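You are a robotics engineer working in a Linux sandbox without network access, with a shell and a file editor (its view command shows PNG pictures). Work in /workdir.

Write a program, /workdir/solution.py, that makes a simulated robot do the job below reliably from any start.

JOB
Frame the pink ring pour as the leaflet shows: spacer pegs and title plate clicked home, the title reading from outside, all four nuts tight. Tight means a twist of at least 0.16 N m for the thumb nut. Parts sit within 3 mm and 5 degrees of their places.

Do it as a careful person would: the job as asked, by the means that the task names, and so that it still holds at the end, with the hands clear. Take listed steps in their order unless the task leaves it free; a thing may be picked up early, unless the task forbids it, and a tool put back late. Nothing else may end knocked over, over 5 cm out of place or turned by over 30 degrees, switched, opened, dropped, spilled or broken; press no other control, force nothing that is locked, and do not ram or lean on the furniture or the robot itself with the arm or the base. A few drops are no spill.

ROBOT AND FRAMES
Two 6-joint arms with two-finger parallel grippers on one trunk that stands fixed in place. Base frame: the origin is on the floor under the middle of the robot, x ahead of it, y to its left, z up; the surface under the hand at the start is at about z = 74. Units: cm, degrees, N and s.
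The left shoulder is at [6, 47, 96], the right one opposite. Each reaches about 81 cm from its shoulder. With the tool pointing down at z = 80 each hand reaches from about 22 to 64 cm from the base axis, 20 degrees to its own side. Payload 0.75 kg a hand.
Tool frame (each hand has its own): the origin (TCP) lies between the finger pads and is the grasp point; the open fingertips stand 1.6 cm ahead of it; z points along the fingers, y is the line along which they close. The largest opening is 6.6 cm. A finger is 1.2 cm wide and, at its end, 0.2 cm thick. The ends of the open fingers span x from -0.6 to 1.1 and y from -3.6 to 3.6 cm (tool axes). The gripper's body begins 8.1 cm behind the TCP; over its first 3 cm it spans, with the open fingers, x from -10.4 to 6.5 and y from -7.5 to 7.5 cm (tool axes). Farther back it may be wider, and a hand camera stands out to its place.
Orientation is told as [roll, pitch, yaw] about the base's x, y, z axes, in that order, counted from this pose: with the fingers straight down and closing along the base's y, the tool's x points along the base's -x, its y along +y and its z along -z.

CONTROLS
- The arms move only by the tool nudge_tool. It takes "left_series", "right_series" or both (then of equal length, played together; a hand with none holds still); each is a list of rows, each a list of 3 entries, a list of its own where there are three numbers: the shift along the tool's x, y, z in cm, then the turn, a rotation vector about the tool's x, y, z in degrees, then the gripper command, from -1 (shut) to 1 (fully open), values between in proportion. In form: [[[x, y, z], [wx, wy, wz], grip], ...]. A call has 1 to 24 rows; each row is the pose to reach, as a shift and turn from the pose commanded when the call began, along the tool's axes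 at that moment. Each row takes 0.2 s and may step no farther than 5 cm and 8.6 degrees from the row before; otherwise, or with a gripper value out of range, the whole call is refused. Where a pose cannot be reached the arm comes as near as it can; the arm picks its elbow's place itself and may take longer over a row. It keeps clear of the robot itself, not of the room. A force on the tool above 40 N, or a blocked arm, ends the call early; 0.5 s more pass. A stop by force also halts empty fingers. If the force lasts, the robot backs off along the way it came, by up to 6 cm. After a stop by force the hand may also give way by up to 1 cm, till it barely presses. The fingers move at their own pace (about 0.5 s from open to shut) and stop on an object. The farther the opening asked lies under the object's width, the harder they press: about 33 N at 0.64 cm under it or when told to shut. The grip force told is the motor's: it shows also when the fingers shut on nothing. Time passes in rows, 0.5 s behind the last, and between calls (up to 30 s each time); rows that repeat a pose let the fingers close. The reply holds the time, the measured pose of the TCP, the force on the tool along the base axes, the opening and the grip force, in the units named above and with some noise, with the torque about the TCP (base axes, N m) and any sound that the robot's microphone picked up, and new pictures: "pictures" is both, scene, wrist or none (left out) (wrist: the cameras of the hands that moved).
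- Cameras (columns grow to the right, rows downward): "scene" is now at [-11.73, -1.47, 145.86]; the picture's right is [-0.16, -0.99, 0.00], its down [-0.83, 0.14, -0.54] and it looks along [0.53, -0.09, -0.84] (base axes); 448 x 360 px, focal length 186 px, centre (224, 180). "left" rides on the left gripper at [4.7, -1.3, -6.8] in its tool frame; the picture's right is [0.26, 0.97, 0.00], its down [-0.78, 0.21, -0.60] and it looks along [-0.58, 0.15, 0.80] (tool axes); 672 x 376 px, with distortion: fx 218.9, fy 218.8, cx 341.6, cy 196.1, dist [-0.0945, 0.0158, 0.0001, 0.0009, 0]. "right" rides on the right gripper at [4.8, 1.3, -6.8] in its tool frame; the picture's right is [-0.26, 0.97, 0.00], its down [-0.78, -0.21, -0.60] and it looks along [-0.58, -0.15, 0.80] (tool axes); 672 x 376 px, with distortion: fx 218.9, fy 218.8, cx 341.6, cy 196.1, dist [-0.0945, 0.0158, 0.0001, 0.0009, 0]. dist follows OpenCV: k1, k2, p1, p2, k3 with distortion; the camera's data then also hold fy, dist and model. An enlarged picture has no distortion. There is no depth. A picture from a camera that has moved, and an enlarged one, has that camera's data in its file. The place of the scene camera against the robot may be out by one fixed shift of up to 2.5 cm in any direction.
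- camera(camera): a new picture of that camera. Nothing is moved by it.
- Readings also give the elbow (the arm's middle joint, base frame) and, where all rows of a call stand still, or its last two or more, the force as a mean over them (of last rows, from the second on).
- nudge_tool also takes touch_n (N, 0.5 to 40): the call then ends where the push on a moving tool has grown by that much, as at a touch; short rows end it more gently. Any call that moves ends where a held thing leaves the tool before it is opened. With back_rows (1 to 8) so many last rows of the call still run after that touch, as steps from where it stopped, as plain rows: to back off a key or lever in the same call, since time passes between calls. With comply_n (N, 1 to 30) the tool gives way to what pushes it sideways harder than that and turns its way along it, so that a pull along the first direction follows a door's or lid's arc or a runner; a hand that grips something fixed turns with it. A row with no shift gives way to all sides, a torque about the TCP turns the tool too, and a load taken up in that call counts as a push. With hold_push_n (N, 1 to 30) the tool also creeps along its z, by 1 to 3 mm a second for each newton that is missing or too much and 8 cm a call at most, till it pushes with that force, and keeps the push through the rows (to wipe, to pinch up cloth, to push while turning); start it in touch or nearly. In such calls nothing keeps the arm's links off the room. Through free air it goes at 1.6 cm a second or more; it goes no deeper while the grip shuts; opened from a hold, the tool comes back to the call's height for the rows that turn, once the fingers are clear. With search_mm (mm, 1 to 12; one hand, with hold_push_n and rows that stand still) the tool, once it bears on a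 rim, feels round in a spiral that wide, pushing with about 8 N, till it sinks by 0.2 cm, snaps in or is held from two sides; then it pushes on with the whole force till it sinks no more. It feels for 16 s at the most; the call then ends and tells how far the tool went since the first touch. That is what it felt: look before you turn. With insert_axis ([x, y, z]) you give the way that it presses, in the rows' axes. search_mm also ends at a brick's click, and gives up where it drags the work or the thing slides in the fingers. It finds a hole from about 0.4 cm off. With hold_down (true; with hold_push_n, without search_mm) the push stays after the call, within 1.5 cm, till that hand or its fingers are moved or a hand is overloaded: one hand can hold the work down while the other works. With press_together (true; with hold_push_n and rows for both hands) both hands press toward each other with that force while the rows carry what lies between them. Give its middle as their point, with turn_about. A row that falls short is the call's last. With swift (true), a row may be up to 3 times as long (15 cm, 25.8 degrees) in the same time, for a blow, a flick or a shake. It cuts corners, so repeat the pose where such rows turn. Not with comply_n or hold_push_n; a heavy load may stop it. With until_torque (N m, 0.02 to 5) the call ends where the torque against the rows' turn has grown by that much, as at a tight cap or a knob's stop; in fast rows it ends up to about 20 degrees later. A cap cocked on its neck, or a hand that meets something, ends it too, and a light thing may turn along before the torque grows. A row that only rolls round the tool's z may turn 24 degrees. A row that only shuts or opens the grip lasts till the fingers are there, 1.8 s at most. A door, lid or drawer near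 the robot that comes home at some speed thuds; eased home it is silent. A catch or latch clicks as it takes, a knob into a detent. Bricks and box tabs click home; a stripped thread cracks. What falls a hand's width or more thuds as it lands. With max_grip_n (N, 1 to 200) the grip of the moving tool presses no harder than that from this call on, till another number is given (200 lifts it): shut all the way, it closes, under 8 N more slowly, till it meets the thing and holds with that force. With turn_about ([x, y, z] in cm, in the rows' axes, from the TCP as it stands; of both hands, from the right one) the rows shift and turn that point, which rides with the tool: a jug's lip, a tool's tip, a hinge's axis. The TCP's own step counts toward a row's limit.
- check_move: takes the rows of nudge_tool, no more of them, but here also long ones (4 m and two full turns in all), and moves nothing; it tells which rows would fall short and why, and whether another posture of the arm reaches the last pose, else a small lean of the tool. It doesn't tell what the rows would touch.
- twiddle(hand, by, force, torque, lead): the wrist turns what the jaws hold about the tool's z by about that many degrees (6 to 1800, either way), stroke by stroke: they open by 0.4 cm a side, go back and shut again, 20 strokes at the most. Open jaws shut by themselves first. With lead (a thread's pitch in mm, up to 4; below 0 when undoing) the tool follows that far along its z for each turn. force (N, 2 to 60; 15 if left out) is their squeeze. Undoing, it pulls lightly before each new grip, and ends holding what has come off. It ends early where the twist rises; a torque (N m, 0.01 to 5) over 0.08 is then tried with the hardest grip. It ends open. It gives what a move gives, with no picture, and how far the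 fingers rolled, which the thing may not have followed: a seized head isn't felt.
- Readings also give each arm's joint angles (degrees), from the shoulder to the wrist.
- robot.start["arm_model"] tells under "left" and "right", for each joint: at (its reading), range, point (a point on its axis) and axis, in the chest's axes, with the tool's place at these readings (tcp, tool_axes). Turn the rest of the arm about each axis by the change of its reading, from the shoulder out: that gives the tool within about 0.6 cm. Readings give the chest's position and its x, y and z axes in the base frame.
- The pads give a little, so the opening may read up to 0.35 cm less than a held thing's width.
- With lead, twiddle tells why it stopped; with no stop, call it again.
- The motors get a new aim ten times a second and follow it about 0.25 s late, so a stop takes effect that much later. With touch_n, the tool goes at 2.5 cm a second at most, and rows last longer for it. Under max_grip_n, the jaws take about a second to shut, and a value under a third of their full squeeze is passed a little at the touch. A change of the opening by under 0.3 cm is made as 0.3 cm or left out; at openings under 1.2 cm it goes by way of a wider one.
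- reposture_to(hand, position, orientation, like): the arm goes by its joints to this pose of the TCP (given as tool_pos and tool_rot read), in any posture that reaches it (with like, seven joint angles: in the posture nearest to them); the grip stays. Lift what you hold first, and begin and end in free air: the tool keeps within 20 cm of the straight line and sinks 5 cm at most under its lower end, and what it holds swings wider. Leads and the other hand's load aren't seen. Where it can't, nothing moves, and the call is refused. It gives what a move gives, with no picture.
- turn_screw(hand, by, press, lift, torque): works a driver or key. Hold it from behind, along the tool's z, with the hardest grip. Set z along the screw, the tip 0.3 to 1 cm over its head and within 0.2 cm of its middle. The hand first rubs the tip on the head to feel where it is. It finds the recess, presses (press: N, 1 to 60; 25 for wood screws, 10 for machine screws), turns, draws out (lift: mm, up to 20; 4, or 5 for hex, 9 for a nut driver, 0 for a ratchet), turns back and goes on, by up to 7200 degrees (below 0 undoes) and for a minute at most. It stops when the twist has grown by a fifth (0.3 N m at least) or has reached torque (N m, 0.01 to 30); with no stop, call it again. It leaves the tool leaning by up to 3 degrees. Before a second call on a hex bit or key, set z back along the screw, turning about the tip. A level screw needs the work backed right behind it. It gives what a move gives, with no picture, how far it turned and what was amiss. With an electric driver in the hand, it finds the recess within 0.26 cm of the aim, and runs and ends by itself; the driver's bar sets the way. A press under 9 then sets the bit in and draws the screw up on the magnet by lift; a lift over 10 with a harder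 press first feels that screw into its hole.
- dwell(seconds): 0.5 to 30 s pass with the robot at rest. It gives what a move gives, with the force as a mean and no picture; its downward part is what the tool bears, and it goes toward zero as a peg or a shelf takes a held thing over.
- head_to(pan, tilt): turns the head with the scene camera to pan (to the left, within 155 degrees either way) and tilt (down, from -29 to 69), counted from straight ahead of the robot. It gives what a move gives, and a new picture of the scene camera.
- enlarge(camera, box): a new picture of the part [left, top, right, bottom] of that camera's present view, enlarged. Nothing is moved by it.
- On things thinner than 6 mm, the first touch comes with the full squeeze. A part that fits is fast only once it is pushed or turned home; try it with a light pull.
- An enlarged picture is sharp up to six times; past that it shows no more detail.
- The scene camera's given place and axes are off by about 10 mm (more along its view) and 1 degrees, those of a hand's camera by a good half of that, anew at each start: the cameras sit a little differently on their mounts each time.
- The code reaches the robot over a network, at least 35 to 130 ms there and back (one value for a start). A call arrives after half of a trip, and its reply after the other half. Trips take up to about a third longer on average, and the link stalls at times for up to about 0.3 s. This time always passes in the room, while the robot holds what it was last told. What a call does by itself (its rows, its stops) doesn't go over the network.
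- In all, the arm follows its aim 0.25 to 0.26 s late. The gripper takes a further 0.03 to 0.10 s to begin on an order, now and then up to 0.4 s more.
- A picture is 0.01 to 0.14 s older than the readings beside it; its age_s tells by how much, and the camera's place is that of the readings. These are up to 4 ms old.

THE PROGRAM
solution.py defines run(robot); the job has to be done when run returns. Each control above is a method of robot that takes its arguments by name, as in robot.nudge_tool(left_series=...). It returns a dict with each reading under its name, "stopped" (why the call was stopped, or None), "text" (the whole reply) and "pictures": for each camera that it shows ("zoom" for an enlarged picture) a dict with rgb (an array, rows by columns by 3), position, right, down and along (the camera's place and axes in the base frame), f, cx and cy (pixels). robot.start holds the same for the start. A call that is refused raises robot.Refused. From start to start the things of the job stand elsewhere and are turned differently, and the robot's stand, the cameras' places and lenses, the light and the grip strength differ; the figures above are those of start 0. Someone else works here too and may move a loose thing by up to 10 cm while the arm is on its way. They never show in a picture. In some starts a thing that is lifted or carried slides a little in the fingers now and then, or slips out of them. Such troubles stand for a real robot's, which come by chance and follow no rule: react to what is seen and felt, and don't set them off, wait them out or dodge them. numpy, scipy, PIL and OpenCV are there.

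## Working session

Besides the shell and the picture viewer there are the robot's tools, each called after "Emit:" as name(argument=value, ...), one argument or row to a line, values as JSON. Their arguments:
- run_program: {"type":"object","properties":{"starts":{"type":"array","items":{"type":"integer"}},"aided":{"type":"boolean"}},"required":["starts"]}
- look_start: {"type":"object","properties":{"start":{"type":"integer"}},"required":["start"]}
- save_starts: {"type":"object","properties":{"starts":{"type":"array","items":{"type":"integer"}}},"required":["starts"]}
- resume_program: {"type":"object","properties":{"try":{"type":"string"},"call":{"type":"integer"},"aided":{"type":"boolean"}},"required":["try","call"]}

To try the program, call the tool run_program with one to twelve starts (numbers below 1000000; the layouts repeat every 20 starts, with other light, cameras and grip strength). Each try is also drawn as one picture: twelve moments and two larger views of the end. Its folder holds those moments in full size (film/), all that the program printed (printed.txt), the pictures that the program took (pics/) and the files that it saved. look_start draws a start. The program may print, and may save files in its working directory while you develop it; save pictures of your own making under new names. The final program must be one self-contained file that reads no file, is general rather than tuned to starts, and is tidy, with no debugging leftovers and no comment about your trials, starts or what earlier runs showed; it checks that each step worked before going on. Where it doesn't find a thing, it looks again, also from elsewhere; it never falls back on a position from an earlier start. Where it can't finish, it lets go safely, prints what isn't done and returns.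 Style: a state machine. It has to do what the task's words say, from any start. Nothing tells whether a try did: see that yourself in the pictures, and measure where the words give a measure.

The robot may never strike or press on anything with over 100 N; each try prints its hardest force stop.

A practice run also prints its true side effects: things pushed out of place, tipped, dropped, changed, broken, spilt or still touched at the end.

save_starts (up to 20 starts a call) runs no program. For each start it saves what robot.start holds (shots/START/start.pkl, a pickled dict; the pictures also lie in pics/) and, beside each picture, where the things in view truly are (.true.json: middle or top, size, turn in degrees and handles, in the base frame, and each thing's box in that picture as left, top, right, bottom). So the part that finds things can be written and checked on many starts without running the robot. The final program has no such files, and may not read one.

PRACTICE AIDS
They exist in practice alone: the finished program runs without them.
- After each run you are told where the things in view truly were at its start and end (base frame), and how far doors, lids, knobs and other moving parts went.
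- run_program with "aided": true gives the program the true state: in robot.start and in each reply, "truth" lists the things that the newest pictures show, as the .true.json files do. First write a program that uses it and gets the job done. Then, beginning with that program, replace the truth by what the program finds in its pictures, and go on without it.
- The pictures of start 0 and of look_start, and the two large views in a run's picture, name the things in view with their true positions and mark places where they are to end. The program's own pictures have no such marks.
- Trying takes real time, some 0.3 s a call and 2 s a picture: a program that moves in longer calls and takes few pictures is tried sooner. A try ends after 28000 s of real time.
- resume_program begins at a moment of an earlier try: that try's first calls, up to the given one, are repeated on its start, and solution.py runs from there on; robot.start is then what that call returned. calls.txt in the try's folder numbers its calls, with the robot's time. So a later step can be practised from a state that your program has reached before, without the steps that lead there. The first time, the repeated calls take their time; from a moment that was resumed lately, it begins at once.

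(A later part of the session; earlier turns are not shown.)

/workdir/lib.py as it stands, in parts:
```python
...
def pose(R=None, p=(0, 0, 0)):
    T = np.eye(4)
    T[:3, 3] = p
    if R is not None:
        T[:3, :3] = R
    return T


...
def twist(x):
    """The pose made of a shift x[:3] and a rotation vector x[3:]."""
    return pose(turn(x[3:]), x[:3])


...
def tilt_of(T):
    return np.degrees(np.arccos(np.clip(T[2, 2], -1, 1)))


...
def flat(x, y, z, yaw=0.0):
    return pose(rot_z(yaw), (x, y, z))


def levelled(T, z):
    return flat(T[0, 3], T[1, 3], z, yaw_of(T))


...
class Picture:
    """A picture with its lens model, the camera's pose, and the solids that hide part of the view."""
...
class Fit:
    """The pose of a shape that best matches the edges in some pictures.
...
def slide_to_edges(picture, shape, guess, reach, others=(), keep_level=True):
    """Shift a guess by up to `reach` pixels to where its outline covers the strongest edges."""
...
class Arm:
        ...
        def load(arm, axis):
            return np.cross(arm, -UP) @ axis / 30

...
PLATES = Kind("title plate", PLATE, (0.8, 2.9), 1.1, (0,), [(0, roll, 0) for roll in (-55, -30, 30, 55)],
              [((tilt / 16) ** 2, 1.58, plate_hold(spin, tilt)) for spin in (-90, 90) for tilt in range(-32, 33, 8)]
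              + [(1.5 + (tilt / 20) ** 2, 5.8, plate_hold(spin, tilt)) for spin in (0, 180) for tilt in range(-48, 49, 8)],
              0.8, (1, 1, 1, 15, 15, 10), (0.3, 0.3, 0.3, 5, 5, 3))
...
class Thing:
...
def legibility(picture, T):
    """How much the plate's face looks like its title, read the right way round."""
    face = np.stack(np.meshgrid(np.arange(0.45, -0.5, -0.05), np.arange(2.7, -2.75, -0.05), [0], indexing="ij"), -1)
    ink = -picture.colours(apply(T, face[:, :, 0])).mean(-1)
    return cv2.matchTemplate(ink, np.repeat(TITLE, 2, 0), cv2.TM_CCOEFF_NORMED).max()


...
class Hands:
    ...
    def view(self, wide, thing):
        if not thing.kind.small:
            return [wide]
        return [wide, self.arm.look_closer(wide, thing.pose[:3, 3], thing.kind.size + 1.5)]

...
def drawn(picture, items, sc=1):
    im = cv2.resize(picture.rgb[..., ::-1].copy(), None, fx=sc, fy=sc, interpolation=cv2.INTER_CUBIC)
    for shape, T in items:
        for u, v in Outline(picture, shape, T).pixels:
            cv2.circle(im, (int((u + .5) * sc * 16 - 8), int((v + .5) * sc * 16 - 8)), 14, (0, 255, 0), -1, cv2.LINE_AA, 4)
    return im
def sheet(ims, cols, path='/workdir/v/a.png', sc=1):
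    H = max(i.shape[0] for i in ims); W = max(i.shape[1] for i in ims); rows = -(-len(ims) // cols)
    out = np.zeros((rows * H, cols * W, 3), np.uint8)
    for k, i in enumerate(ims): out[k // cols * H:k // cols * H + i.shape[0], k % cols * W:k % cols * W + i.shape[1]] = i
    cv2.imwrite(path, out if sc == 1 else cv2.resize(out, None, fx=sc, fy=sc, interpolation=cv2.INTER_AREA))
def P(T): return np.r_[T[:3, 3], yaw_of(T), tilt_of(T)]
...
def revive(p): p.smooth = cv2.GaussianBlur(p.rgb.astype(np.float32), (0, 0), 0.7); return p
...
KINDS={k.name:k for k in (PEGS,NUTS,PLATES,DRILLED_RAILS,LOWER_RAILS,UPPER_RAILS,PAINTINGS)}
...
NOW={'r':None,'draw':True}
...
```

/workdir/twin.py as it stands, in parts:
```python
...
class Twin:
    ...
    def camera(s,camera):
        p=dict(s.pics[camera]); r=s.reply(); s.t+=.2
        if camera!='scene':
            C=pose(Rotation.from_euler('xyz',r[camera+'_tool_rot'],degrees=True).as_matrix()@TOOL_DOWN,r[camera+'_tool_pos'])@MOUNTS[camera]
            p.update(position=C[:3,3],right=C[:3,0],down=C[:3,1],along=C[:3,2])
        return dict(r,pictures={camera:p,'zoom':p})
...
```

```bash
cd /workdir && cat src/k_job.py src/dev.py
```

```text
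# ---------------------------------------------------------------------------- the state machine

class Job:
    """Each state is a method that does one step, checks it, and returns the next state."""

    MOST_STEPS, MOST_SETBACKS = 400, 40

    def __init__(self, robot):
        self.robot, self.overview = robot, Overview(robot)
        self.arms = Arm(robot, "left"), Arm(robot, "right")
        self.bench = self.hands = self.turner = self.fitter = None
        self.seat = None  # the seat that is being filled
        self.place = None  # where on the frame the held part is to go
        self.placed = False  # whether a part lies on the seat, not yet found to be fast
        self.seen = None  # how that part was last seen, in the seat's axes
        self.origin = None  # where the picture was taken from
        self.station = None  # where the frame is being brought
        self.steps = self.setbacks = self.tries = self.searches = self.homeward = 0

    def run(self, state):
        while state and self.steps < self.MOST_STEPS and self.setbacks < self.MOST_SETBACKS:
            state = self.step(state)
        self.finish()

    def step(self, state):
        self.steps += 1
        try:
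            return state()
        except (Setback, self.robot.Refused) as setback:
            print(f"{state.__name__}: {setback}")
            self.setbacks += 1
            return self.recover if self.bench else self.prepare

    # getting ready

    def prepare(self):
        """Find the frame back, and learn from it where the hands truly are."""
        for arm in self.arms:
            arm.resync()
            arm.park()
        pan, tilt = HEAD_AIMS[self.setbacks % len(HEAD_AIMS)]
        self.robot.head_to(pan=pan, tilt=tilt)
        first = self.overview.find_back()
        calibration = Calibration(self.arms, first)
        for arm in self.arms:
            used = calibration.learn(arm)
            arm.park()
            if used < 5:
                raise Setback(f"the {arm.name} hand hardly sees the frame back")
        last = self.overview.find_back()
        if np.linalg.norm(np.subtract(*self.overview.wide.pixels([first[:3, 3], last[:3, 3]]))) > 0.6:
            raise Setback("the frame back has moved")
        self.bench = Bench(self.overview, calibration.back, last)
        self.hands = Hands(self.arms, self.bench)
        self.turner, self.fitter = Turner(self.hands), Fitter(self.hands)
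        return self.survey

    def survey(self):
        for arm in self.arms:
            arm.park()
        self.bench.survey()
        return self.choose

    def search(self):
        """A part is missing: look again with the head, and then over the whole board with the hands."""
        bench, self.searches = self.bench, self.searches + 1
        if self.searches > 4:
            return None
        self.survey()
        for y in (36, 24, 12, 0, -12, -24, -36):
            if not self.missing():
                break
            point = apply(bench.board, (-12 + 4 * (self.searches % 3), y, 0))
            for thing in bench.spot_things([self.hands.look_from(point, 14)]):
                if thing.kind in self.missing() or all(distance(thing.pose, known.pose) > 3 for known in bench.loose):
                    bench.loose.append(thing)
        return self.choose

    # deciding

    def due(self):
        """The open seats of the leaflet's present step."""
        return next(filter(None, map(self.bench.open_seats, STEPS)), [])

    def missing(self):
        return {seat.kind for seat in self.due() if not self.bench.things(seat.kind)}

    def choose(self):
        self.tries = 0
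        if self.missing():
            return self.search
        if PAINTING_SEAT in self.due():
            self.seat = PAINTING_SEAT
            return self.take_painting
        if self.due():
            self.station, self.seat = self.turner.plan(self.due())
            return self.take if self.station is self.bench.back else self.make_room
        self.station, self.homeward = self.bench.home, self.homeward + 1
        return None if near(self.bench.back, self.station, 4, 25) or self.homeward > 2 else self.turn_frame

    # moving the frame and the parts about

    def make_room(self):
        """Put aside what the turning frame would hit."""
        self.survey()
        for thing in self.turner.in_the_way():
            _, spot = self.hands.best_spot(thing)
            if spot is not None:
                return self.shift_to(thing, spot, self.make_room)
        return self.turn_frame

    def turn_frame(self):
        self.tries += 1
        if self.tries > 6:
            self.turner.dead_ends.append(self.station @ self.seat.pose)
            raise Setback("the frame does not get to where it is wanted")
        self.turner.drag(self.station)
        return self.choose if near(self.bench.back, self.station, 1.2, 6) else self.turn_frame

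    def relay(self):
        """No hand can bring a part to the seat from where it lies, so one is first put where a hand can."""
        place = self.bench.back @ self.seat.pose
        options = [(*self.hands.best_spot(thing, place), thing) for thing in self.bench.things(self.seat.kind)]
        _, spot, thing = min(options, key=lambda option: option[0])
        if spot is None:
            self.turner.dead_ends.append(place)
            raise Setback(f"no {thing.kind.name} can be brought to its seat")
        return self.shift_to(thing, spot, self.take)

    def shift_to(self, thing, spot, then):
        target = self.hands.fetch(thing, spot, thing.kind.holds)
        if target is None:
            self.hands.failures.append(thing.pose @ holding((0, 0, 0)))
            raise Setback(f"the {thing.kind.name} cannot be put aside")
        self.hands.set_down(target)
        return then

    # filling a seat

    def take(self):
        hands, kind = self.hands, self.seat.kind
        place = self.bench.back @ self.seat.pose
        way = cheapest(hands.best_way(thing, place, kind.mounting) for thing in self.bench.things(kind))
        if way is None:
            return self.relay
        target = hands.fetch(way.thing, place, kind.mounting)
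        if target is None:
            return self.choose
        self.place, self.tries = inverse(self.bench.back) @ target, 0
        return self.insert

    def take_painting(self):
        thing = self.bench.things(PAINTINGS)[0]
        self.fitter.take_painting(thing)
        self.place, self.origin = self.seat.pose, thing.pose
        return self.insert

    def insert(self):
        self.placed, self.tries = True, self.tries + 1
        if self.fitter.insert(self.place):
            self.tries = 0
            return self.verify
        if self.tries < 3:
            return self.insert
        self.hands.failures.append(self.hands.arm.goal)
        self.placed = False
        raise Setback(f"the {self.seat.kind.name} does not go in")

    def verify(self):
        """Look at the seat, and tell from what is seen and what was felt whether it is done."""
        hands, bench, seat, kind = self.hands, self.bench, self.seat, self.seat.kind
        middle = (bench.back @ seat.pose)[:3, 3]
        in_view = self.tries == 0 and kind is not PAINTINGS and distance(hands.arm.goal, pose(None, middle)) < 9
        wide = hands.arm.look() if in_view else hands.look_from(middle, 7 if kind.small else 13)
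        self.seen, self.tries = self.fitter.measure(seat, wide), self.tries + 1
        if self.seen is None and self.tries < 3:
            hands.failures.append(hands.arm.goal)
            return self.verify
        if self.seen is None:
            self.placed = False
            raise Setback(f"the {kind.name} is not on its seat")
        off, height, tilt = distance(self.seen, np.eye(4)), self.seen[2, 3], tilt_of(self.seen)
        if kind.small:
            engaged = off < (1.1 if kind is NUTS else 0.5) and tilt < 15 and -0.4 < height < 1.2
            done = engaged and self.fitter.fast and height < 0.35
        else:
            engaged = kind is PAINTINGS
            done = off < 0.3 and height < 0.4 and (kind is not PAINTINGS or angle_between(self.seen, np.eye(4)) < 2.5)
        if done:
            bench.fill(seat)
            self.placed, self.searches = False, 0
            return self.choose
        if engaged and kind is not PEGS and self.tries < 10:
            return self.fasten
        self.placed = False
        if kind is PAINTINGS or kind is NUTS and engaged and height < 0.6:
            return None
        bench.loose.append(Thing(kind, bench.seen_back @ seat.pose @ self.seen))
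        return self.take

    def fasten(self):
        seen = self.bench.seen_back @ self.seat.pose @ self.seen
        if self.seat.kind is NUTS:
            self.fitter.tighten(seen, self.seen[2, 3])
        elif self.seat.kind is PLATES:
            self.fitter.press_plate(seen)
        else:
            self.fitter.nudge_painting(seen)
        return self.verify

    # setbacks and the end

    def recover(self):
        """Get the hand clear and empty, and find out how things stand."""
        self.empty_hand()
        return self.verify if self.placed else self.survey

    def empty_hand(self):
        """A held part is put back on the board, unless it may be caught on its seat."""
        hands, arm = self.hands, self.hands.arm
        thing, hands.thing = hands.thing, None
        if thing and self.placed:
            to_seat = inverse(self.bench.back @ self.seat.pose) @ arm.tool() @ hands.held
            thing = thing if np.linalg.norm(to_seat[:3, 3]) > 1.1 else None
        if thing is None or arm.width < 0.8:
            if arm.tool()[2, 3] < CARRY_HEIGHT - 2:
                arm.open_to(WIDEST if tilt_of(arm.goal) < 125 else arm.width + 0.8)
                arm.withdraw()
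            arm.resync()
            return
        arm.move(shift(z=4) @ arm.goal, 0.8, rest=2)
        arm.resync()
        hands.thing, self.placed = thing, False
        if thing.kind is PAINTINGS:
            hands.carry(self.origin @ propped(19), 1.5)
            self.fitter.lay_painting(shift(z=-0.4) @ self.origin)
        else:
            hands.put_down()

    def finish(self):
        for _ in range(3):
            try:
                if self.bench:
                    self.empty_hand()
                for arm in self.arms:
                    arm.park()
                break
            except (Setback, self.robot.Refused) as setback:
                print(f"finish: {setback}")
        undone = [seat.kind.name for seat in (self.bench.open_seats(SEATS) if self.bench else SEATS)]
        print("Not done: " + ", ".join(undone) + "." if undone else "The picture is framed.")


def run(robot):
    job = Job(robot)
    job.run(job.prepare)
# ======== development harness (not part of the final program)
import pickle, os, sys, time, traceback, json, glob
np.set_printoptions(precision=2, suppress=True, linewidth=200)
class Recorder:
    def __init__(s, robot):
        s._r = robot; s.start = robot.start; s.Refused = robot.Refused; s.log = []; s.n = 0; s.t = 0; s.truth = {}
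        s._rec('start', {}, robot.start)
    def _rec(s, name, k, r):
        e = {a: v for a, v in r.items() if a != 'pictures'}
        e['pictures'] = {c: {a: v for a, v in p.items() if a != 'rgb'} for c, p in (r.get('pictures') or {}).items()}
        s.t = r.get('time_s', s.t); s.log.append((s.n, name, k, e))
    def __getattr__(s, name):
        if name.startswith('_'): raise AttributeError(name)
        f = getattr(s._r, name)
        def g(**k):
            s.n += 1
            try: r = f(**k)
            except s.Refused as e:
                s.log.append((s.n, name, k, {'refused': str(e)})); raise
            s._rec(name, k, r)
            x = [l for l in r.get('text', '').split('\n') if l and not l.startswith(('left_', 'right_', 'chest', 'head pan', 'time_s', 'left joints', 'right joints', 'taken', 'truth', 'stops so far'))]
            if x and name not in ('camera', 'enlarge'): print('    #%d %.0fs %s: %s' % (s.n, s.t, name, ' | '.join(x)[:400]))
            return r
        return g
    def __reduce__(s): return (dict, ())
    def save(s): pickle.dump(s.log, open('log.pkl', 'wb'))
class Replay:
    class Refused(Exception): pass
    def __init__(s, folder):
        s.folder = folder; s.log = pickle.load(open(folder + '/log.pkl', 'rb')); s.i = 0; s.n = s.log[0][0]; s.t = 0
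        have = sorted({int(os.path.basename(f).split('_')[0]) for f in glob.glob(folder + '/pics/*.png')} - {0}); want = [e[0] for e in s.log[1:] if e[3].get('pictures')]
        s.num = dict(zip(want[::-1], have[::-1])); s.start = s.get(0)
    def get(s, i):
        n, name, k, e = s.log[i]
        if 'refused' in e: raise s.Refused(e['refused'])
        e = dict(e); s.t = e.get('time_s', s.t)
        fs = {c: '%s/pics/%03d_%s.png' % (s.folder, s.num.get(n, 0), c) for c in e['pictures']}
        e['pictures'] = {c: dict(p, rgb=np.ascontiguousarray(cv2.imread(fs[c])[..., ::-1])) for c, p in e['pictures'].items() if os.path.exists(fs[c])}
        return e
    def seek(s, n): s.i = [e[0] for e in s.log].index(n); s.n = n
    def __getattr__(s, name):
        if name.startswith('_'): raise AttributeError(name)
        def g(**k):
            s.i += 1; s.n += 1
            if s.i >= len(s.log) or s.log[s.i][1] != name: raise SystemExit('replay diverges at call %d: %s' % (s.n, name))
            return s.get(s.i)
        return g
    def __reduce__(s): return (dict, ())
    def save(s): pass
def overlay(fit, k=0, sc=1):
    o = fit.outlines[k]; a = sum(len(x.points) for x in fit.outlines[:k]); m = fit.matched[a:a + len(o.points)]
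    im = cv2.resize(o.picture.rgb[..., ::-1].copy(), None, fx=sc, fy=sc, interpolation=cv2.INTER_CUBIC)
    for (u, v), g in zip(o.picture.pixels(apply(fit.pose, o.points)), m):
        cv2.circle(im, (int((u + .5) * sc * 16 - 8), int((v + .5) * sc * 16 - 8)), 14, (0, 255, 0) if g else (255, 0, 255), -1, cv2.LINE_AA, 4)
    return im
def drawn(picture, items, sc=1):
    im = cv2.resize(picture.rgb[..., ::-1].copy(), None, fx=sc, fy=sc, interpolation=cv2.INTER_CUBIC)
    for shape, T in items:
        for u, v in Outline(picture, shape, T).pixels:
            cv2.circle(im, (int((u + .5) * sc * 16 - 8), int((v + .5) * sc * 16 - 8)), 14, (0, 255, 0), -1, cv2.LINE_AA, 4)
    return im
def sheet(ims, cols, path='/workdir/v/a.png', sc=1):
    H = max(i.shape[0] for i in ims); W = max(i.shape[1] for i in ims); rows = -(-len(ims) // cols)
    out = np.zeros((rows * H, cols * W, 3), np.uint8)
    for k, i in enumerate(ims): out[k // cols * H:k // cols * H + i.shape[0], k % cols * W:k % cols * W + i.shape[1]] = i
    cv2.imwrite(path, out if sc == 1 else cv2.resize(out, None, fx=sc, fy=sc, interpolation=cv2.INTER_AREA))
def P(T): return np.r_[T[:3, 3], yaw_of(T), tilt_of(T)]
def attach(job, r):
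    job.robot = job.overview.robot = r
    for a in job.arms: a.robot = r
def checkpoint(job, tag=''):
    r = job.robot
    if isinstance(r, Recorder): pickle.dump((r.n, r.t, job), open('ck_%04d_%s.pkl' % (r.n, tag), 'wb')); r.save()
    print('== #%d %.0fs %s' % (r.n, r.t, tag))
def restore(r, folder, n):
    n, t, job = pickle.load(open(sorted(glob.glob('/workdir/runs/%s/ck_%04d_*.pkl' % (folder, n)))[-1], 'rb'))
    attach(job, r)
    if isinstance(r, Recorder): r.n = n; r.log[0] = (n,) + r.log[0][1:]
    return job
def truths(name, start):
    return [t for t in json.load(open('/workdir/shots/%d/pics/000_scene.true.json' % (start % 20)))['things'] if t['name'] == name]
def this_start(): return int(os.getcwd().split('start')[-1].split('_')[0])
def harness(robot, main):
    r = Recorder(robot); keep = sys.stdout; sys.stdout = open('out.txt', 'w', buffering=1)
    try: main(r)
    except Exception: traceback.print_exc(file=sys.stdout); print('CRASH', traceback.format_exc()[-300:], file=keep)
    finally: r.save(); sys.stdout = keep
def revive(p): p.smooth = cv2.GaussianBlur(p.rgb.astype(np.float32), (0, 0), 0.7); return p
def shape_fit(views, fn, par, rounds=5, reaches=(10, 6, 4, 3), free=(.5, .5, .5, 5, 5, 5)):
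    keys = list(par); par = dict(par)
    for k in range(rounds):
        H = np.eye(len(keys)); g = np.zeros(len(keys)); fits = []
        for v in views:
            fit = Fit([v[0]], fn(**par), v[1], free, reaches); v[1] = T = fit.pose; fits.append(fit)
            if not fit.outlines: continue
            o = fit.outlines[0]; eye = apply(inverse(T), v[0].camera[:3, 3]); r = o.misses(T); pts = o.points; J = []
            for key in keys:
                Q = np.concatenate([p.edges(eye) for p in fn(**dict(par, **{key: par[key] + 1e-4}))])[:, :3]
                if len(Q) == len(o.kept): o.points = Q[o.kept]; J.append((o.misses(T) - r) / 1e-4); o.points = pts
                else: J.append(0 * r)
            J = np.stack(J, 1); J[abs(J) > 500] = 0; K = np.stack([(o.misses(T @ twist(e * 1e-3)) - r) / 1e-3 for e in np.eye(6)], 1)
            w = (o.weights / (1 + (r / (3 if k < rounds - 2 else 1.2)) ** 2) ** 2)[:, None]; M = np.linalg.inv(K.T @ (K * w) + np.diag(1 / np.array(free) ** 2)); C = J.T @ (K * w)
            H += J.T @ (J * w) - C @ M @ C.T; g += J.T @ (w[:, 0] * r) - C @ M @ (K.T @ (w[:, 0] * r))
        for key, x in zip(keys, np.clip(-np.linalg.solve(H, g), -.1, .1)): par[key] += x
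    print({k: round(float(v), 3) for k, v in par.items()}, np.array([f.quality for f in fits]))
    return par, fits
def keep(name, im):
    cv2.imwrite(name + '.jpg', im)
def say(a, tag=''):
    T = a.tool(); print('  %-10s #%d tip %s miss %s rot %s F %s w %.2f' % (tag, a.robot.n, apply(T, TIP), apply(T, TIP) - apply(a.goal, TIP), turn_of(T @ inverse(a.goal)), a.force, a.width))

KINDS={k.name:k for k in (PEGS,NUTS,PLATES,DRILLED_RAILS,LOWER_RAILS,UPPER_RAILS,PAINTINGS)}
def kind_named(n): return KINDS[n]
Kind.__reduce__=lambda k:(kind_named,(k.name,))
Picture.__getstate__=lambda p:{k:v for k,v in p.__dict__.items() if k!='smooth'}
def _set(p,d): p.__dict__.update(d); revive(p)
Picture.__setstate__=_set
def seat_numbered(i): return SEATS[i]
Seat.__reduce__=lambda s:(seat_numbered,(SEATS.index(s),))
NOW={'r':None,'draw':True}
def _n(): return NOW['r'].n if NOW['r'] is not None else -1
def _keepfit(fit,tag):
    if NOW['draw'] and fit.outlines and isinstance(NOW['r'],Recorder):
        ims=[overlay(fit,k) for k in range(len(fit.outlines))]
        for k,im in enumerate(ims): cv2.imwrite('f_%04d_%s%d.jpg'%(_n(),tag,k),im)
def _wrap(owner,name,after):
    f=getattr(owner,name) if not isinstance(owner,dict) else owner[name]
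    def g(*a,**k):
        t=time.process_time(); res=f(*a,**k); after(res,time.process_time()-t,*a,**k); return res
    g.__name__=name
    if isinstance(owner,dict): owner[name]=g
    else: setattr(owner,name,g)
def _ex(fit,t,thing,view,*a,**k):
    print('  examine %s #%d q %.2f %s (was %s) %.1fs'%(thing.kind.name,_n(),fit.quality,P(fit.pose),P(thing.pose),t)); _keepfit(fit,'ex')
def _wa(res,t,b,*a,**k): print('  watch #%d %s %s %.1fs'%(_n(),res is not None,P(b.back),t))
def _lo(res,t,b,arm,wide,*a,**k):
    print('  locate #%d %s d %s'%(_n(),P(b.seen_back),twist_of(inverse(b.back)@b.seen_back)))
def _fd(res,t,h,target,until,rubbing): print('    feel_down #%d until %.2f -> %.2f F %s'%(_n(),until,res,h.arm.force))
def _ru(res,t,a,radius,sink): print('    rub #%d r %.2f tip %s F %s'%(_n(),radius,apply(a.tool(),TIP),a.force))
def _le(res,t,tu,poses): print('    lead #%d %s want %s w %.2f F %s'%(_n(),res,P(poses[-1]),tu.hands.arm.width,tu.hands.arm.force))
def _cn(res,t,f,place,height):
    a=f.hands.arm; print('    centre #%d h %.2f nut %s moved %s miss %s over %.2f %s'%(_n(),height,res[0][:3,3],(res[0]-place)[:2,3],(res[0][:3,3]-apply(a.tool(),(0,0,1.2)))[:2],apply(a.tool(),TIP)[2]-place[2,3]+1.2,res[1]))
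def _ch(res,t,h,view):
    print('  held #%d %s %s w %.2f'%(_n(),res,twist_of(h.held),h.arm.width))
    if NOW['draw'] and isinstance(NOW['r'],Recorder):
        for k,v in enumerate(view[-1:] if h.thing.kind.small else view): cv2.imwrite('f_%04d_held%d.jpg'%(_n(),k),drawn(v,[h.thing.solid()]))
def _me(res,t,f,seat,wide): print('  measured #%d %s %s fast %s'%(_n(),seat.kind.name,None if res is None else P(res),f.fast))
def _sv(res,t,b):
    print('  survey %.1fs'%t,'; '.join('%s %s'%(x.kind.name,P(x.pose)[[0,1,3]].round(1)) for x in b.loose))
def _pl(res,t,tu,seats): print('  plan %.1fs back %s seat %d stay %s'%(t,P(res[0]),SEATS.index(res[1]),res[0] is tu.bench.back))
def _gr(res,t,h,goal,width,name): say(h.arm,'grasp '+h.arm.name)
def _lu(res,t,h,target,height,*a,**k): say(h.arm,'lineup %.2f'%h.height_over(target))
def _br(res,t,h,target,height,*a,**k): print('    bring #%d h %.2f -> %.2f F %s'%(_n(),height,h.height_over(target),h.arm.force))
def _ro(res,t,a,angle,*b,**k): print('    roll #%d %.0f j6 %.0f z %.2f w %.2f %s'%(_n(),angle,a.joints[5],a.tool()[2,3],a.width,a.stopped or ''))
def _bs(res,t,h,thing,place=None): print('  best_spot %.1fs %s %.2f %s'%(t,thing.kind.name,res[0],None if res[1] is None else P(res[1])))
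def _bg(res,t,tu,route): print('  grip %.1fs %s %s n %d/%d'%(t,res[0].name,apply(res[2],TIP),res[3],len(route)))
def _cl(res,t,c,arm): print('  learned %s %d offsets %s back %s'%(arm.name,res,arm.offsets,P(c.back)))
_wrap(globals(),'examine',_ex); _wrap(Bench,'watch',_wa); _wrap(Bench,'locate',_lo); _wrap(Hands,'feel_down',_fd); _wrap(Arm,'rub',_ru); _wrap(Turner,'_lead',_le); _wrap(Fitter,'_centre_on_nut',_cn); _wrap(Hands,'check_hold',_ch); _wrap(Fitter,'measure',_me); _wrap(Bench,'survey',_sv)
_wrap(Turner,'plan',_pl); _wrap(Hands,'grasp',_gr); _wrap(Hands,'line_up',_lu); _wrap(Hands,'bring',_br); _wrap(Arm,'roll_to',_ro); _wrap(Hands,'best_spot',_bs)
_wrap(Turner,'_best_grip',_bg); _wrap(Calibration,'learn',_cl)
class Stop(Exception): pass
_step=Job.step
def _dev_step(job,state):
    NOW['r']=job.robot; job.state_name=state.__name__
    checkpoint(job,state.__name__)
    if NOW.get('stop') and NOW['stop'](job,state.__name__): raise Stop()
    return _step(job,state)
Job.step=_dev_step
def go(r,stop=None):
    """Run the job from the start, or from the checkpoint whose readings match robot.start."""
    NOW['stop']=stop; NOW['r']=r; t=r.start.get('time_s',0); job=None; state='prepare'
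    if t>0:
        for f in sorted(glob.glob('/workdir/runs/%s_start%d/ck_*.pkl'%(NOW.get('from','*'),this_start())))[::-1]:
            try: n,tt,j=pickle.load(open(f,'rb'))
            except Exception: continue
            if abs(tt-t)<0.051 and abs(j.arms[0].width-r.start['left_width'])<0.03:
                job=j; attach(job,r); r.n=n; r.log[0]=(n,)+r.log[0][1:]; state=job.state_name; print('resumed from',f); break
        assert job, 'no checkpoint at %s'%t
    else: job=Job(r)
    try: job.run(getattr(job,state))
    except Stop: print('stopped')
    print('END steps %d setbacks %d t %.0f filled %d'%(job.steps,job.setbacks,r.t,len(job.bench.filled) if job.bench else 0))
    print('END steps %d setbacks %d t %.0f filled %d'%(job.steps,job.setbacks,r.t,len(job.bench.filled) if job.bench else 0),file=sys.__stdout__)
    return job
```

```bash
cd /workdir && cat col.py && cat sb.sh seg.sh pp.py an12.py && python3 - <<'E'
from lib import *
import collections
D=pickle.load(open('v/ex1.pkl','rb'))+pickle.load(open('v/ex2.pkl','rb'))
print(len(D))
c=collections.defaultdict(list)
for d in D: c[(d['kind'],d['state'])].append(d['q'])
for k,v in c.items(): print(k,len(v),np.sort(v)[:12].round(2))
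print(D[0].keys())
E
```

```text
"""Replay the states of a run, and keep the inputs of examine."""
import lib, io, contextlib, copy
from lib import *
from an12 import at
NOW['draw']=False; lib.checkpoint=lambda *a:None
cases=[]; ex=lib.examine
def spy(thing,view,others,freedom=None):
    fit=ex(thing,view,others,freedom); r=NOW['r']
    vs=[]
    for v in view:
        d={k:x for k,x in v.__dict__.items() if k not in('rgb','smooth')}; d['file']=FILES[id(v.rgb)]; vs.append(d)
    cases.append(dict(folder=r.folder,n=r.n,state=STATE[0],kind=thing.kind.name,pose=thing.pose.copy(),view=vs,others=list(others),freedom=freedom,q=fit.quality,got=fit.pose)); return fit
lib.examine=spy; FILES={}; STATE=['']; KEEP=[]
get=Replay.get
def get2(s,i):
    e=get(s,i)
    for c,p in e['pictures'].items(): FILES[id(p['rgb'])]='%s/pics/%03d_%s.png'%(s.folder,s.num.get(s.log[i][0],0),c); KEEP.append(p['rgb'])
    return e
Replay.get=get2
for folder in sys.argv[2:]:
    for f in sorted(glob.glob('runs/%s/ck_*.pkl'%folder)):
        state=os.path.basename(f)[8:-4]
        if state not in('take','relay','make_room','verify','take_painting'): continue
        if '38' in folder and int(os.path.basename(f)[3:7]) not in range(0,200) and int(os.path.basename(f)[3:7])<990: continue
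        n,t,job=pickle.load(open(f,'rb')); r=Replay('runs/'+folder); attach(job,r); r.seek(n); NOW['r']=r; STATE[0]=state; KEEP.clear()
        with contextlib.redirect_stdout(io.StringIO()):
            try: getattr(job,state)()
            except (Setback,SystemExit) as e: pass
    print(folder,len(cases),flush=True)
pickle.dump(cases,open(sys.argv[1],'wb'))
#!/bin/bash
# sb.sh run : list the setbacks
for d in runs/$1_start*; do echo "--- $d"; awk '/^== /{s=$2" "$3} /^[a-zA-Z_]+: |^Not done|^END|^stopped|Error/{print "   ",s,$0}' $d/out.txt | cut -c1-170; done
#!/bin/bash
# seg.sh folder n0 n1 : part of a log
awk -v a=$2 -v b=$3 '/^== #/{n=substr($2,2)+0} n>=a&&n<=b' runs/$1/out.txt | cut -c1-${4:-190}
"""pp.py cols scale folder:n[:cam] ... : show the pictures of some calls"""
from lib import *
import functools
@functools.lru_cache(None)
def rp(f): return Replay('runs/'+f)
def pic(folder,n):
    r=rp(folder); i=[e[0] for e in r.log].index(n); ps=r.get(i)['pictures']; im=list(ps.values())[0]['rgb'][...,::-1].copy()
    cv2.putText(im,'%s #%d'%(folder[4:],n),(4,14),0,0.5,(0,255,255),1); return im
if __name__=='__main__':
    ims=[]; 
    for a in sys.argv[3:]:
        f,ns=a.split(':'); ims+=[pic(f,int(n)) for n in ns.split(',')]
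    ims=[cv2.resize(i,None,fx=376/i.shape[0],fy=376/i.shape[0],interpolation=cv2.INTER_AREA)[:,:672] for i in ims]
    sheet(ims,int(sys.argv[1]),sc=float(sys.argv[2]))
from lib import *
def at(folder,ck):
    r=Replay('runs/'+folder); n,t,job=pickle.load(open(sorted(glob.glob('runs/%s/ck_%04d_*.pkl'%(folder,ck)))[-1],'rb'))
    attach(job,r); r.seek(n); NOW['r']=r; return r,job
if __name__=='__main__':
  for ck in (334,383,496):
    r,job=at('034_start0',ck); h,b=job.hands,job.bench
    target,view=h.hover(job.place,5.1)
    r.i-=1; r.n-=1; head=b.overhead(h.arm,[h.thing.solid()])[0]
    others=[h.thing.solid()]
    print('rail rel',twist_of(inverse(target)@h.thing.pose))
    for name,pic in (('wrist',view[0]),('head',head)):
        for tag,shape,rest in (('slab+studs',SLAB+STUDS,[(b.frame()[9:],b.back)]),('painting',[s.placed(PAINTING_SEAT.pose) for s in PAINTING],[]),('all',b.frame(),[])):
            f=Fit([pic],shape,b.seen_back,(1,1,.02,.1,.1,2),others=others+rest)
            print(name,tag,'%.2f'%f.quality,f.count,twist_of(inverse(b.seen_back)@f.pose),np.sqrt(np.diag(f.spread)))
        f=Fit([pic],LOWER_RAIL,h.thing.pose,(1,1,.3,1,1,2))
        print(name,'rail','%.2f'%f.quality,f.count,twist_of(inverse(h.thing.pose)@f.pose),np.sqrt(np.diag(f.spread)))
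    if ck==334: sheet([drawn(view[0],[(b.frame(),b.seen_back)],2),drawn(head,[(b.frame(),b.seen_back),h.thing.solid()],2)],1)
402
('spacer peg', 'take') 82 [0.17 0.38 0.5  0.52 0.6  0.61 0.64 0.67 0.68 0.83 0.84 0.84]
('spacer peg', 'verify') 58 [0.46 0.56 0.79 0.82 0.82 0.84 0.85 0.86 0.87 0.88 0.88 0.89]
('spacer peg', 'relay') 18 [0.29 0.4  0.5  0.89 0.91 0.93 0.93 0.94 0.95 0.96 0.96 0.96]
('picture', 'take_painting') 11 [0.95 0.97 0.98 0.98 0.98 0.98 0.98 0.98 0.98 0.99 1.  ]
('picture', 'verify') 11 [0.9  0.96 0.97 0.98 0.99 0.99 1.   1.   1.   1.   1.  ]
('drilled rail', 'take') 13 [0.58 0.75 0.75 0.9  0.92 0.93 0.94 0.97 0.98 0.98 0.99 0.99]
('lower rail', 'take') 12 [0.78 0.78 0.92 0.94 0.95 0.96 0.96 0.98 0.99 0.99 1.   1.  ]
('upper rail', 'take') 23 [0.74 0.75 0.79 0.86 0.89 0.92 0.92 0.92 0.93 0.94 0.94 0.96]
('thumb nut', 'take') 53 [0.63 0.71 0.81 0.84 0.86 0.87 0.87 0.87 0.87 0.88 0.89 0.89]
('thumb nut', 'verify') 83 [0.26 0.29 0.31 0.32 0.32 0.38 0.42 0.42 0.49 0.6  0.64 0.67]
('title plate', 'take') 6 [0.84 0.86 0.86 0.88 0.91 0.94]
('title plate', 'verify') 12 [0.79 0.8  0.8  0.83 0.84 0.84 0.85 0.89 0.9  0.91 0.92 0.93]
('lower rail', 'relay') 3 [0.97 0.99 1.  ]
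('upper rail', 'relay') 1 [0.86]
('upper rail', 'make_room') 4 [0.61 0.64 0.69 0.78]
('title plate', 'make_room') 8 [0.24 0.36 0.41 0.87 0.88 0.89 0.93 0.93]
('thumb nut', 'relay') 2 [0.66 0.89]
('thumb nut', 'make_room') 2 [0.89 0.93]
dict_keys(['folder', 'n', 'state', 'kind', 'pose', 'view', 'others', 'freedom', 'q', 'got'])
```

```bash
cd /workdir && cat > bx.py <<'E'
import lib
from lib import *
import io, contextlib
NOW['draw']=False
def load():
    D=pickle.load(open('v/ex1.pkl','rb'))+pickle.load(open('v/ex2.pkl','rb'))
    return D
def views(d):
    vs=[]
    for v in d['view']:
        p=Picture.__new__(Picture); p.__dict__.update(v); p.rgb=np.ascontiguousarray(cv2.imread(v['file'])[...,::-1]); vs.append(revive(p))
    return vs
def crop(fit,d,vs,tag=''):
    v=vs[-1]; im=drawn(v,[(KINDS[d['kind']].shape,fit.pose)])
    im=cv2.resize(im,(336,260),interpolation=cv2.INTER_AREA)
    cv2.putText(im,'%s %d %s %.2f>%.2f'%(d['folder'][-2:],d['n'],d['state'],d['q'],fit.quality),(3,12),0,0.45,(0,255,255),1); return im
E
cat > t30.py <<'E'
from bx import *
def examine2(thing, view, others, freedom=None):
    kind, wide, freedom = thing.kind, view[0], thing.kind.lying if freedom is None else freedom
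    scale = wide.focal[0] / np.linalg.norm(thing.pose[:3, 3] - wide.camera[:3, 3])
    upright = levelled(thing.pose, thing.pose[2, 3])
    def closely(guess):
        fit = Fit(view[-1:] if kind.small else view, kind.shape, guess, freedom, (12, 8, 5, 3, 3), others)
        if kind is PLATES:
            fit.pose = max(fit.pose, fit.pose @ flat(0, 0, 0, 180), key=lambda T: legibility(view[-1], T))
            fit.quality = min(fit.quality + 0.1, legibility(view[-1], fit.pose) + 0.1)
        return fit
    fits = []
    for guess in ([thing.pose] if tilt_of(thing.pose) > 2 else []) + [upright @ tilt for tilt in kind.tilts]:
        guess = slide_to_edges(wide, kind.shape, guess, int(1.6 * scale), others, keep_level=not kind.small)
        fits.append(Fit([wide], kind.shape, guess, freedom, (6, 4, 3, 2, 2), others))
    fits = sorted(fits, key=lambda fit: -fit.quality)[:3]
    fits = [closely(T) for T in [thing.pose] + [fit.pose for fit in fits]]
    rng = np.random.default_rng(0)
    for k in range(40):
        fits.sort(key=lambda fit: -fit.quality)
        if fits[0].quality > 0.85: break
        start = fits[min(k % 4, len(fits) - 1) // 2].pose if k % 2 else upright @ kind.tilts[k // 2 % len(kind.tilts)]
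        guess = start @ twist(rng.normal(size=6) * np.minimum(freedom, [0.3] * 3 + [15] * 3) * 0.7)
        if k % 2 == 0:
            close = view[-1]
            s = close.focal[0] / np.linalg.norm(thing.pose[:3, 3] - close.camera[:3, 3])
            guess = slide_to_edges(close, kind.shape, guess, int(1.3 * s), others, keep_level=not kind.small)
        fits.append(closely(guess))
    best = max(fits, key=lambda fit: fit.quality); best.k = k
    return best
if __name__=='__main__':
    D=load(); ims=[]
    for d in D:
        if d['q']>0.8: continue
        vs=views(d); t=time.process_time()
        fit=examine2(Thing(KINDS[d['kind']],d['pose']),vs,d['others'],d['freedom'])
        print(d['folder'][-2:],d['n'],d['state'],d['kind'],'%.2f -> %.2f k %d n %d'%(d['q'],fit.quality,fit.k,fit.count),P(fit.pose),'was',P(d['pose']),'%.1fs'%(time.process_time()-t))
        ims.append(crop(fit,d,vs))
    sheet(ims[:25],5,'v/a.png'); sheet(ims[25:],5,'v/b.png')
E
python3 t30.py
```

```text
20 116 relay spacer peg 0.29 -> 0.29 k 39 n 90 [37.   21.58 76.76 -0.22 11.78] was [38.44 22.98 76.05 -0.64  0.  ] 1.3s
20 141 relay spacer peg 0.40 -> 0.62 k 39 n 68 [30.41  0.18 77.61 88.69  1.65] was [30.42  0.07 77.58 89.22  0.21] 0.9s
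20 305 take drilled rail 0.58 -> 0.67 k 39 n 180 [ 47.66 -50.62  74.45  -7.97   0.44] was [ 48.13 -50.78  74.51  -9.51   3.02] 0.8s
20 352 take drilled rail 0.75 -> 0.92 k 18 n 165 [ 48.12 -50.27  74.26  -8.31   8.65] was [ 48.24 -50.24  74.38  -8.35   9.62] 0.4s
20 417 take lower rail 0.78 -> 0.91 k 6 n 180 [ 48.47 -27.61  74.4   -0.59   0.9 ] was [ 48.54 -27.6   74.48  -0.55   0.32] 0.2s
20 454 take upper rail 0.79 -> 0.88 k 0 n 201 [ 48.2  -44.4   74.45  -0.48   0.72] was [ 48.37 -44.44  74.47  -0.55   0.57] 0.1s
21 117 take spacer peg 0.17 -> 0.25 k 39 n 92 [27.22 49.18 75.14  0.76 31.68] was [27.66 48.28 76.2   0.66  0.  ] 1.2s
21 128 take spacer peg 0.64 -> 0.92 k 13 n 92 [34.28 45.26 76.07 -6.84 32.45] was [34.9  45.34 76.2   0.66  0.  ] 0.5s
21 132 take spacer peg 0.60 -> 0.96 k 10 n 84 [34.27 45.27 76.08  4.79 32.7 ] was [34.48 45.41 76.13  2.09 27.95] 0.5s
21 135 take spacer peg 0.68 -> 0.95 k 13 n 83 [34.27 45.28 76.1  -4.35 32.62] was [34.42 45.31 76.34  2.16 14.79] 0.5s
21 1035 verify thumb nut 0.68 -> 0.86 k 0 n 76 [ 37.36  -8.08  80.36 -76.62   0.78] was [ 37.31  -8.09  79.77 -76.62   0.05] 0.1s
21 1152 verify title plate 0.80 -> 0.81 k 39 n 77 [ 41.95  12.94  79.02 -77.07   1.04] was [ 41.93  12.96  79.05 -77.03   0.04] 0.9s
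22 179 take spacer peg 0.50 -> 0.98 k 13 n 65 [34.57 21.38 76.03 -6.51 35.  ] was [34.33 21.44 76.16 -0.68  0.  ] 0.5s
22 190 take spacer peg 0.67 -> 0.97 k 13 n 65 [34.59 21.36 76.01 -6.48 34.97] was [34.32 21.4  76.16 -0.66  0.  ] 0.6s
22 313 make_room upper rail 0.64 -> 0.65 k 39 n 195 [ 36.39  15.02  74.7  -90.44   0.07] was [ 36.37  14.75  74.71 -90.81  11.06] 0.9s
22 334 make_room upper rail 0.69 -> 0.71 k 39 n 174 [ 36.43  15.25  74.69 -90.33   0.11] was [ 36.32  14.77  74.71 -90.77  10.2 ] 0.9s
22 354 make_room upper rail 0.61 -> 0.62 k 39 n 270 [ 36.44  15.62  74.78 -90.5    0.18] was [ 36.34  14.75  74.71 -90.86  10.62] 1.0s
22 376 make_room upper rail 0.78 -> 0.79 k 39 n 128 [ 37.29  13.47  74.74 -90.68  12.65] was [ 36.51  14.77  74.7  -90.69  13.06] 0.8s
24 301 make_room title plate 0.36 -> 0.92 k 1 n 107 [35.07 -8.7  76.33 58.49  1.78] was [35.33 -8.54 75.79 55.29  0.  ] 0.1s
24 962 take thumb nut 0.63 -> 0.91 k 1 n 76 [ 33.67 -42.81  75.83  -0.99   1.79] was [ 33.22 -42.14  75.89  -0.26   0.  ] 0.2s
24 975 relay thumb nut 0.66 -> 0.66 k 39 n 58 [ 34.91 -44.39  77.09  14.48   4.06] was [ 34.89 -44.38  77.15  14.57   0.05] 0.8s
25 649 verify thumb nut 0.42 -> 0.45 k 39 n 75 [ 42.74   5.65  80.43 179.37   8.79] was [  42.77    6.37   79.73 -179.78    0.29] 1.0s
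25 654 verify thumb nut 0.49 -> 0.49 k 39 n 65 [  42.98    5.52   79.59 -179.72   23.89] was [  42.74    6.38   79.82 -179.95    0.11] 1.0s
25 658 verify thumb nut 0.42 -> 0.46 k 39 n 71 [ 42.95   5.84  80.18 179.2   23.72] was [  42.72    6.36   79.73 -179.79    0.36] 1.0s
26 189 relay spacer peg 0.50 -> 0.95 k 0 n 83 [38.44 20.31 76.09  5.93 33.18] was [38.44 20.2  76.16  5.94 33.24] 0.2s
29 342 make_room title plate 0.41 -> 0.81 k 39 n 102 [ 36.42   7.32  75.55 -85.88  39.94] was [36.25  7.52 75.82 88.95  0.  ] 1.0s
29 760 verify thumb nut 0.79 -> 0.84 k 39 n 75 [34.99 -4.62 80.15 47.12  1.99] was [35.   -4.71 79.69 45.8   0.39] 1.0s
29 835 verify thumb nut 0.60 -> 0.86 k 6 n 76 [ 48.96 -18.31  80.28  46.94   1.5 ] was [ 49.07 -18.28  79.78  45.5    0.09] 0.3s
29 940 take thumb nut 0.71 -> 0.78 k 39 n 76 [ 59.37 -44.97  75.56  -0.02  17.13] was [ 59.29 -44.95  75.65  -0.54  18.69] 1.1s
30 94 take spacer peg 0.38 -> 0.91 k 0 n 92 [33.07  9.89 75.94  5.95 33.18] was [33.23  9.91 75.93  5.95 33.07] 0.2s
30 136 verify spacer peg 0.79 -> 0.80 k 39 n 84 [42.19 -6.55 76.54 -0.22  0.84] was [42.2  -6.49 76.5  -0.14  0.25] 1.2s
30 858 verify thumb nut 0.29 -> 0.40 k 39 n 58 [ 52.38 -22.48  79.09  61.1   14.21] was [ 51.74 -22.69  79.69  60.77   0.11] 1.0s
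30 863 verify thumb nut 0.26 -> 0.38 k 39 n 16 [ 51.54 -23.56  78.32  63.1   47.39] was [ 51.66 -22.66  79.66  60.88   0.17] 1.1s
30 867 verify thumb nut 0.38 -> 0.43 k 39 n 49 [ 53.68 -23.65  77.43  69.55  21.91] was [ 51.71 -22.64  79.63  60.7    0.17] 1.0s
34 276 make_room title plate 0.24 -> 0.30 k 39 n 107 [  33.79    2.54   74.48 -174.87   80.5 ] was [ 33.05   2.84  75.7  166.19   0.  ] 1.0s
34 547 verify thumb nut 0.67 -> 0.88 k 0 n 76 [ 36.4  -13.71  80.22 178.33   1.1 ] was [ 36.33 -13.78  79.6  178.32   0.13] 0.1s
34 1210 verify title plate 0.79 -> 0.80 k 39 n 117 [ 36.75  -5.68  79.12 -14.8    0.66] was [ 36.72  -5.82  79.05 -14.55   0.31] 1.0s
34 1232 verify title plate 0.80 -> 0.83 k 39 n 71 [ 36.75  -5.62  79.   -14.54   0.7 ] was [ 36.75  -5.75  79.06 -14.69   0.33] 1.0s
35 227 take drilled rail 0.75 -> 0.86 k 8 n 229 [ 53.54 -23.32  74.58   0.04   0.97] was [ 53.74 -23.25  74.6    0.15   0.58] 0.2s
35 333 take lower rail 0.78 -> 0.86 k 12 n 240 [ 53.65 -12.14  74.57   0.01   1.45] was [ 53.73 -12.06  74.62   0.19   0.67] 0.3s
35 364 take upper rail 0.75 -> 0.86 k 6 n 263 [ 53.71 -28.91  74.49   0.32   0.93] was [ 53.75 -28.86  74.57   0.1    0.44] 0.2s
35 475 take upper rail 0.74 -> 0.91 k 34 n 264 [ 53.66 -17.79  74.47   0.36   2.02] was [ 53.74 -17.65  74.61   0.2    0.71] 0.8s
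35 1076 verify thumb nut 0.32 -> 0.43 k 39 n 70 [ 55.57 -20.96  81.48 -31.09  14.76] was [ 54.68 -21.56  79.75 -28.27   0.15] 1.2s
35 1081 verify thumb nut 0.31 -> 0.43 k 39 n 35 [ 55.43 -22.22  78.04   0.6   59.84] was [ 54.64 -21.63  79.78 -28.27   0.04] 1.1s
35 1085 verify thumb nut 0.32 -> 0.46 k 39 n 37 [ 55.79 -21.97  78.12 -22.78  37.99] was [ 54.57 -21.64  79.74 -28.41   0.09] 1.2s
37 800 verify thumb nut 0.79 -> 0.84 k 39 n 76 [ 48.14 -19.28  80.34  44.64   1.69] was [ 48.16 -19.24  79.9   45.18   0.26] 1.2s
37 927 verify thumb nut 0.64 -> 0.92 k 0 n 76 [ 48.43 -19.07  80.33 -45.81   0.64] was [ 48.42 -19.08  79.8  -45.81   0.18] 0.2s
38 134 verify spacer peg 0.56 -> 1.00 k 0 n 74 [47.73  4.82 76.61 -0.01  0.28] was [47.71  4.78 76.56 -0.01  0.05] 0.2s
38 1009 take spacer peg 0.52 -> 0.96 k 11 n 81 [38.79 48.37 75.32  0.78 33.09] was [39.02 47.95 76.15 -0.14  0.  ] 0.5s
38 1258 take spacer peg 0.61 -> 0.95 k 11 n 83 [38.83 48.41 75.33 -0.82 32.97] was [38.97 48.03 76.15 -0.11  0.  ] 0.5s
38 1295 verify spacer peg 0.46 -> 1.00 k 6 n 53 [61.67 13.8  76.52  9.47  1.55] was [63.64 12.96 76.55  8.26  0.  ] 0.3s
```

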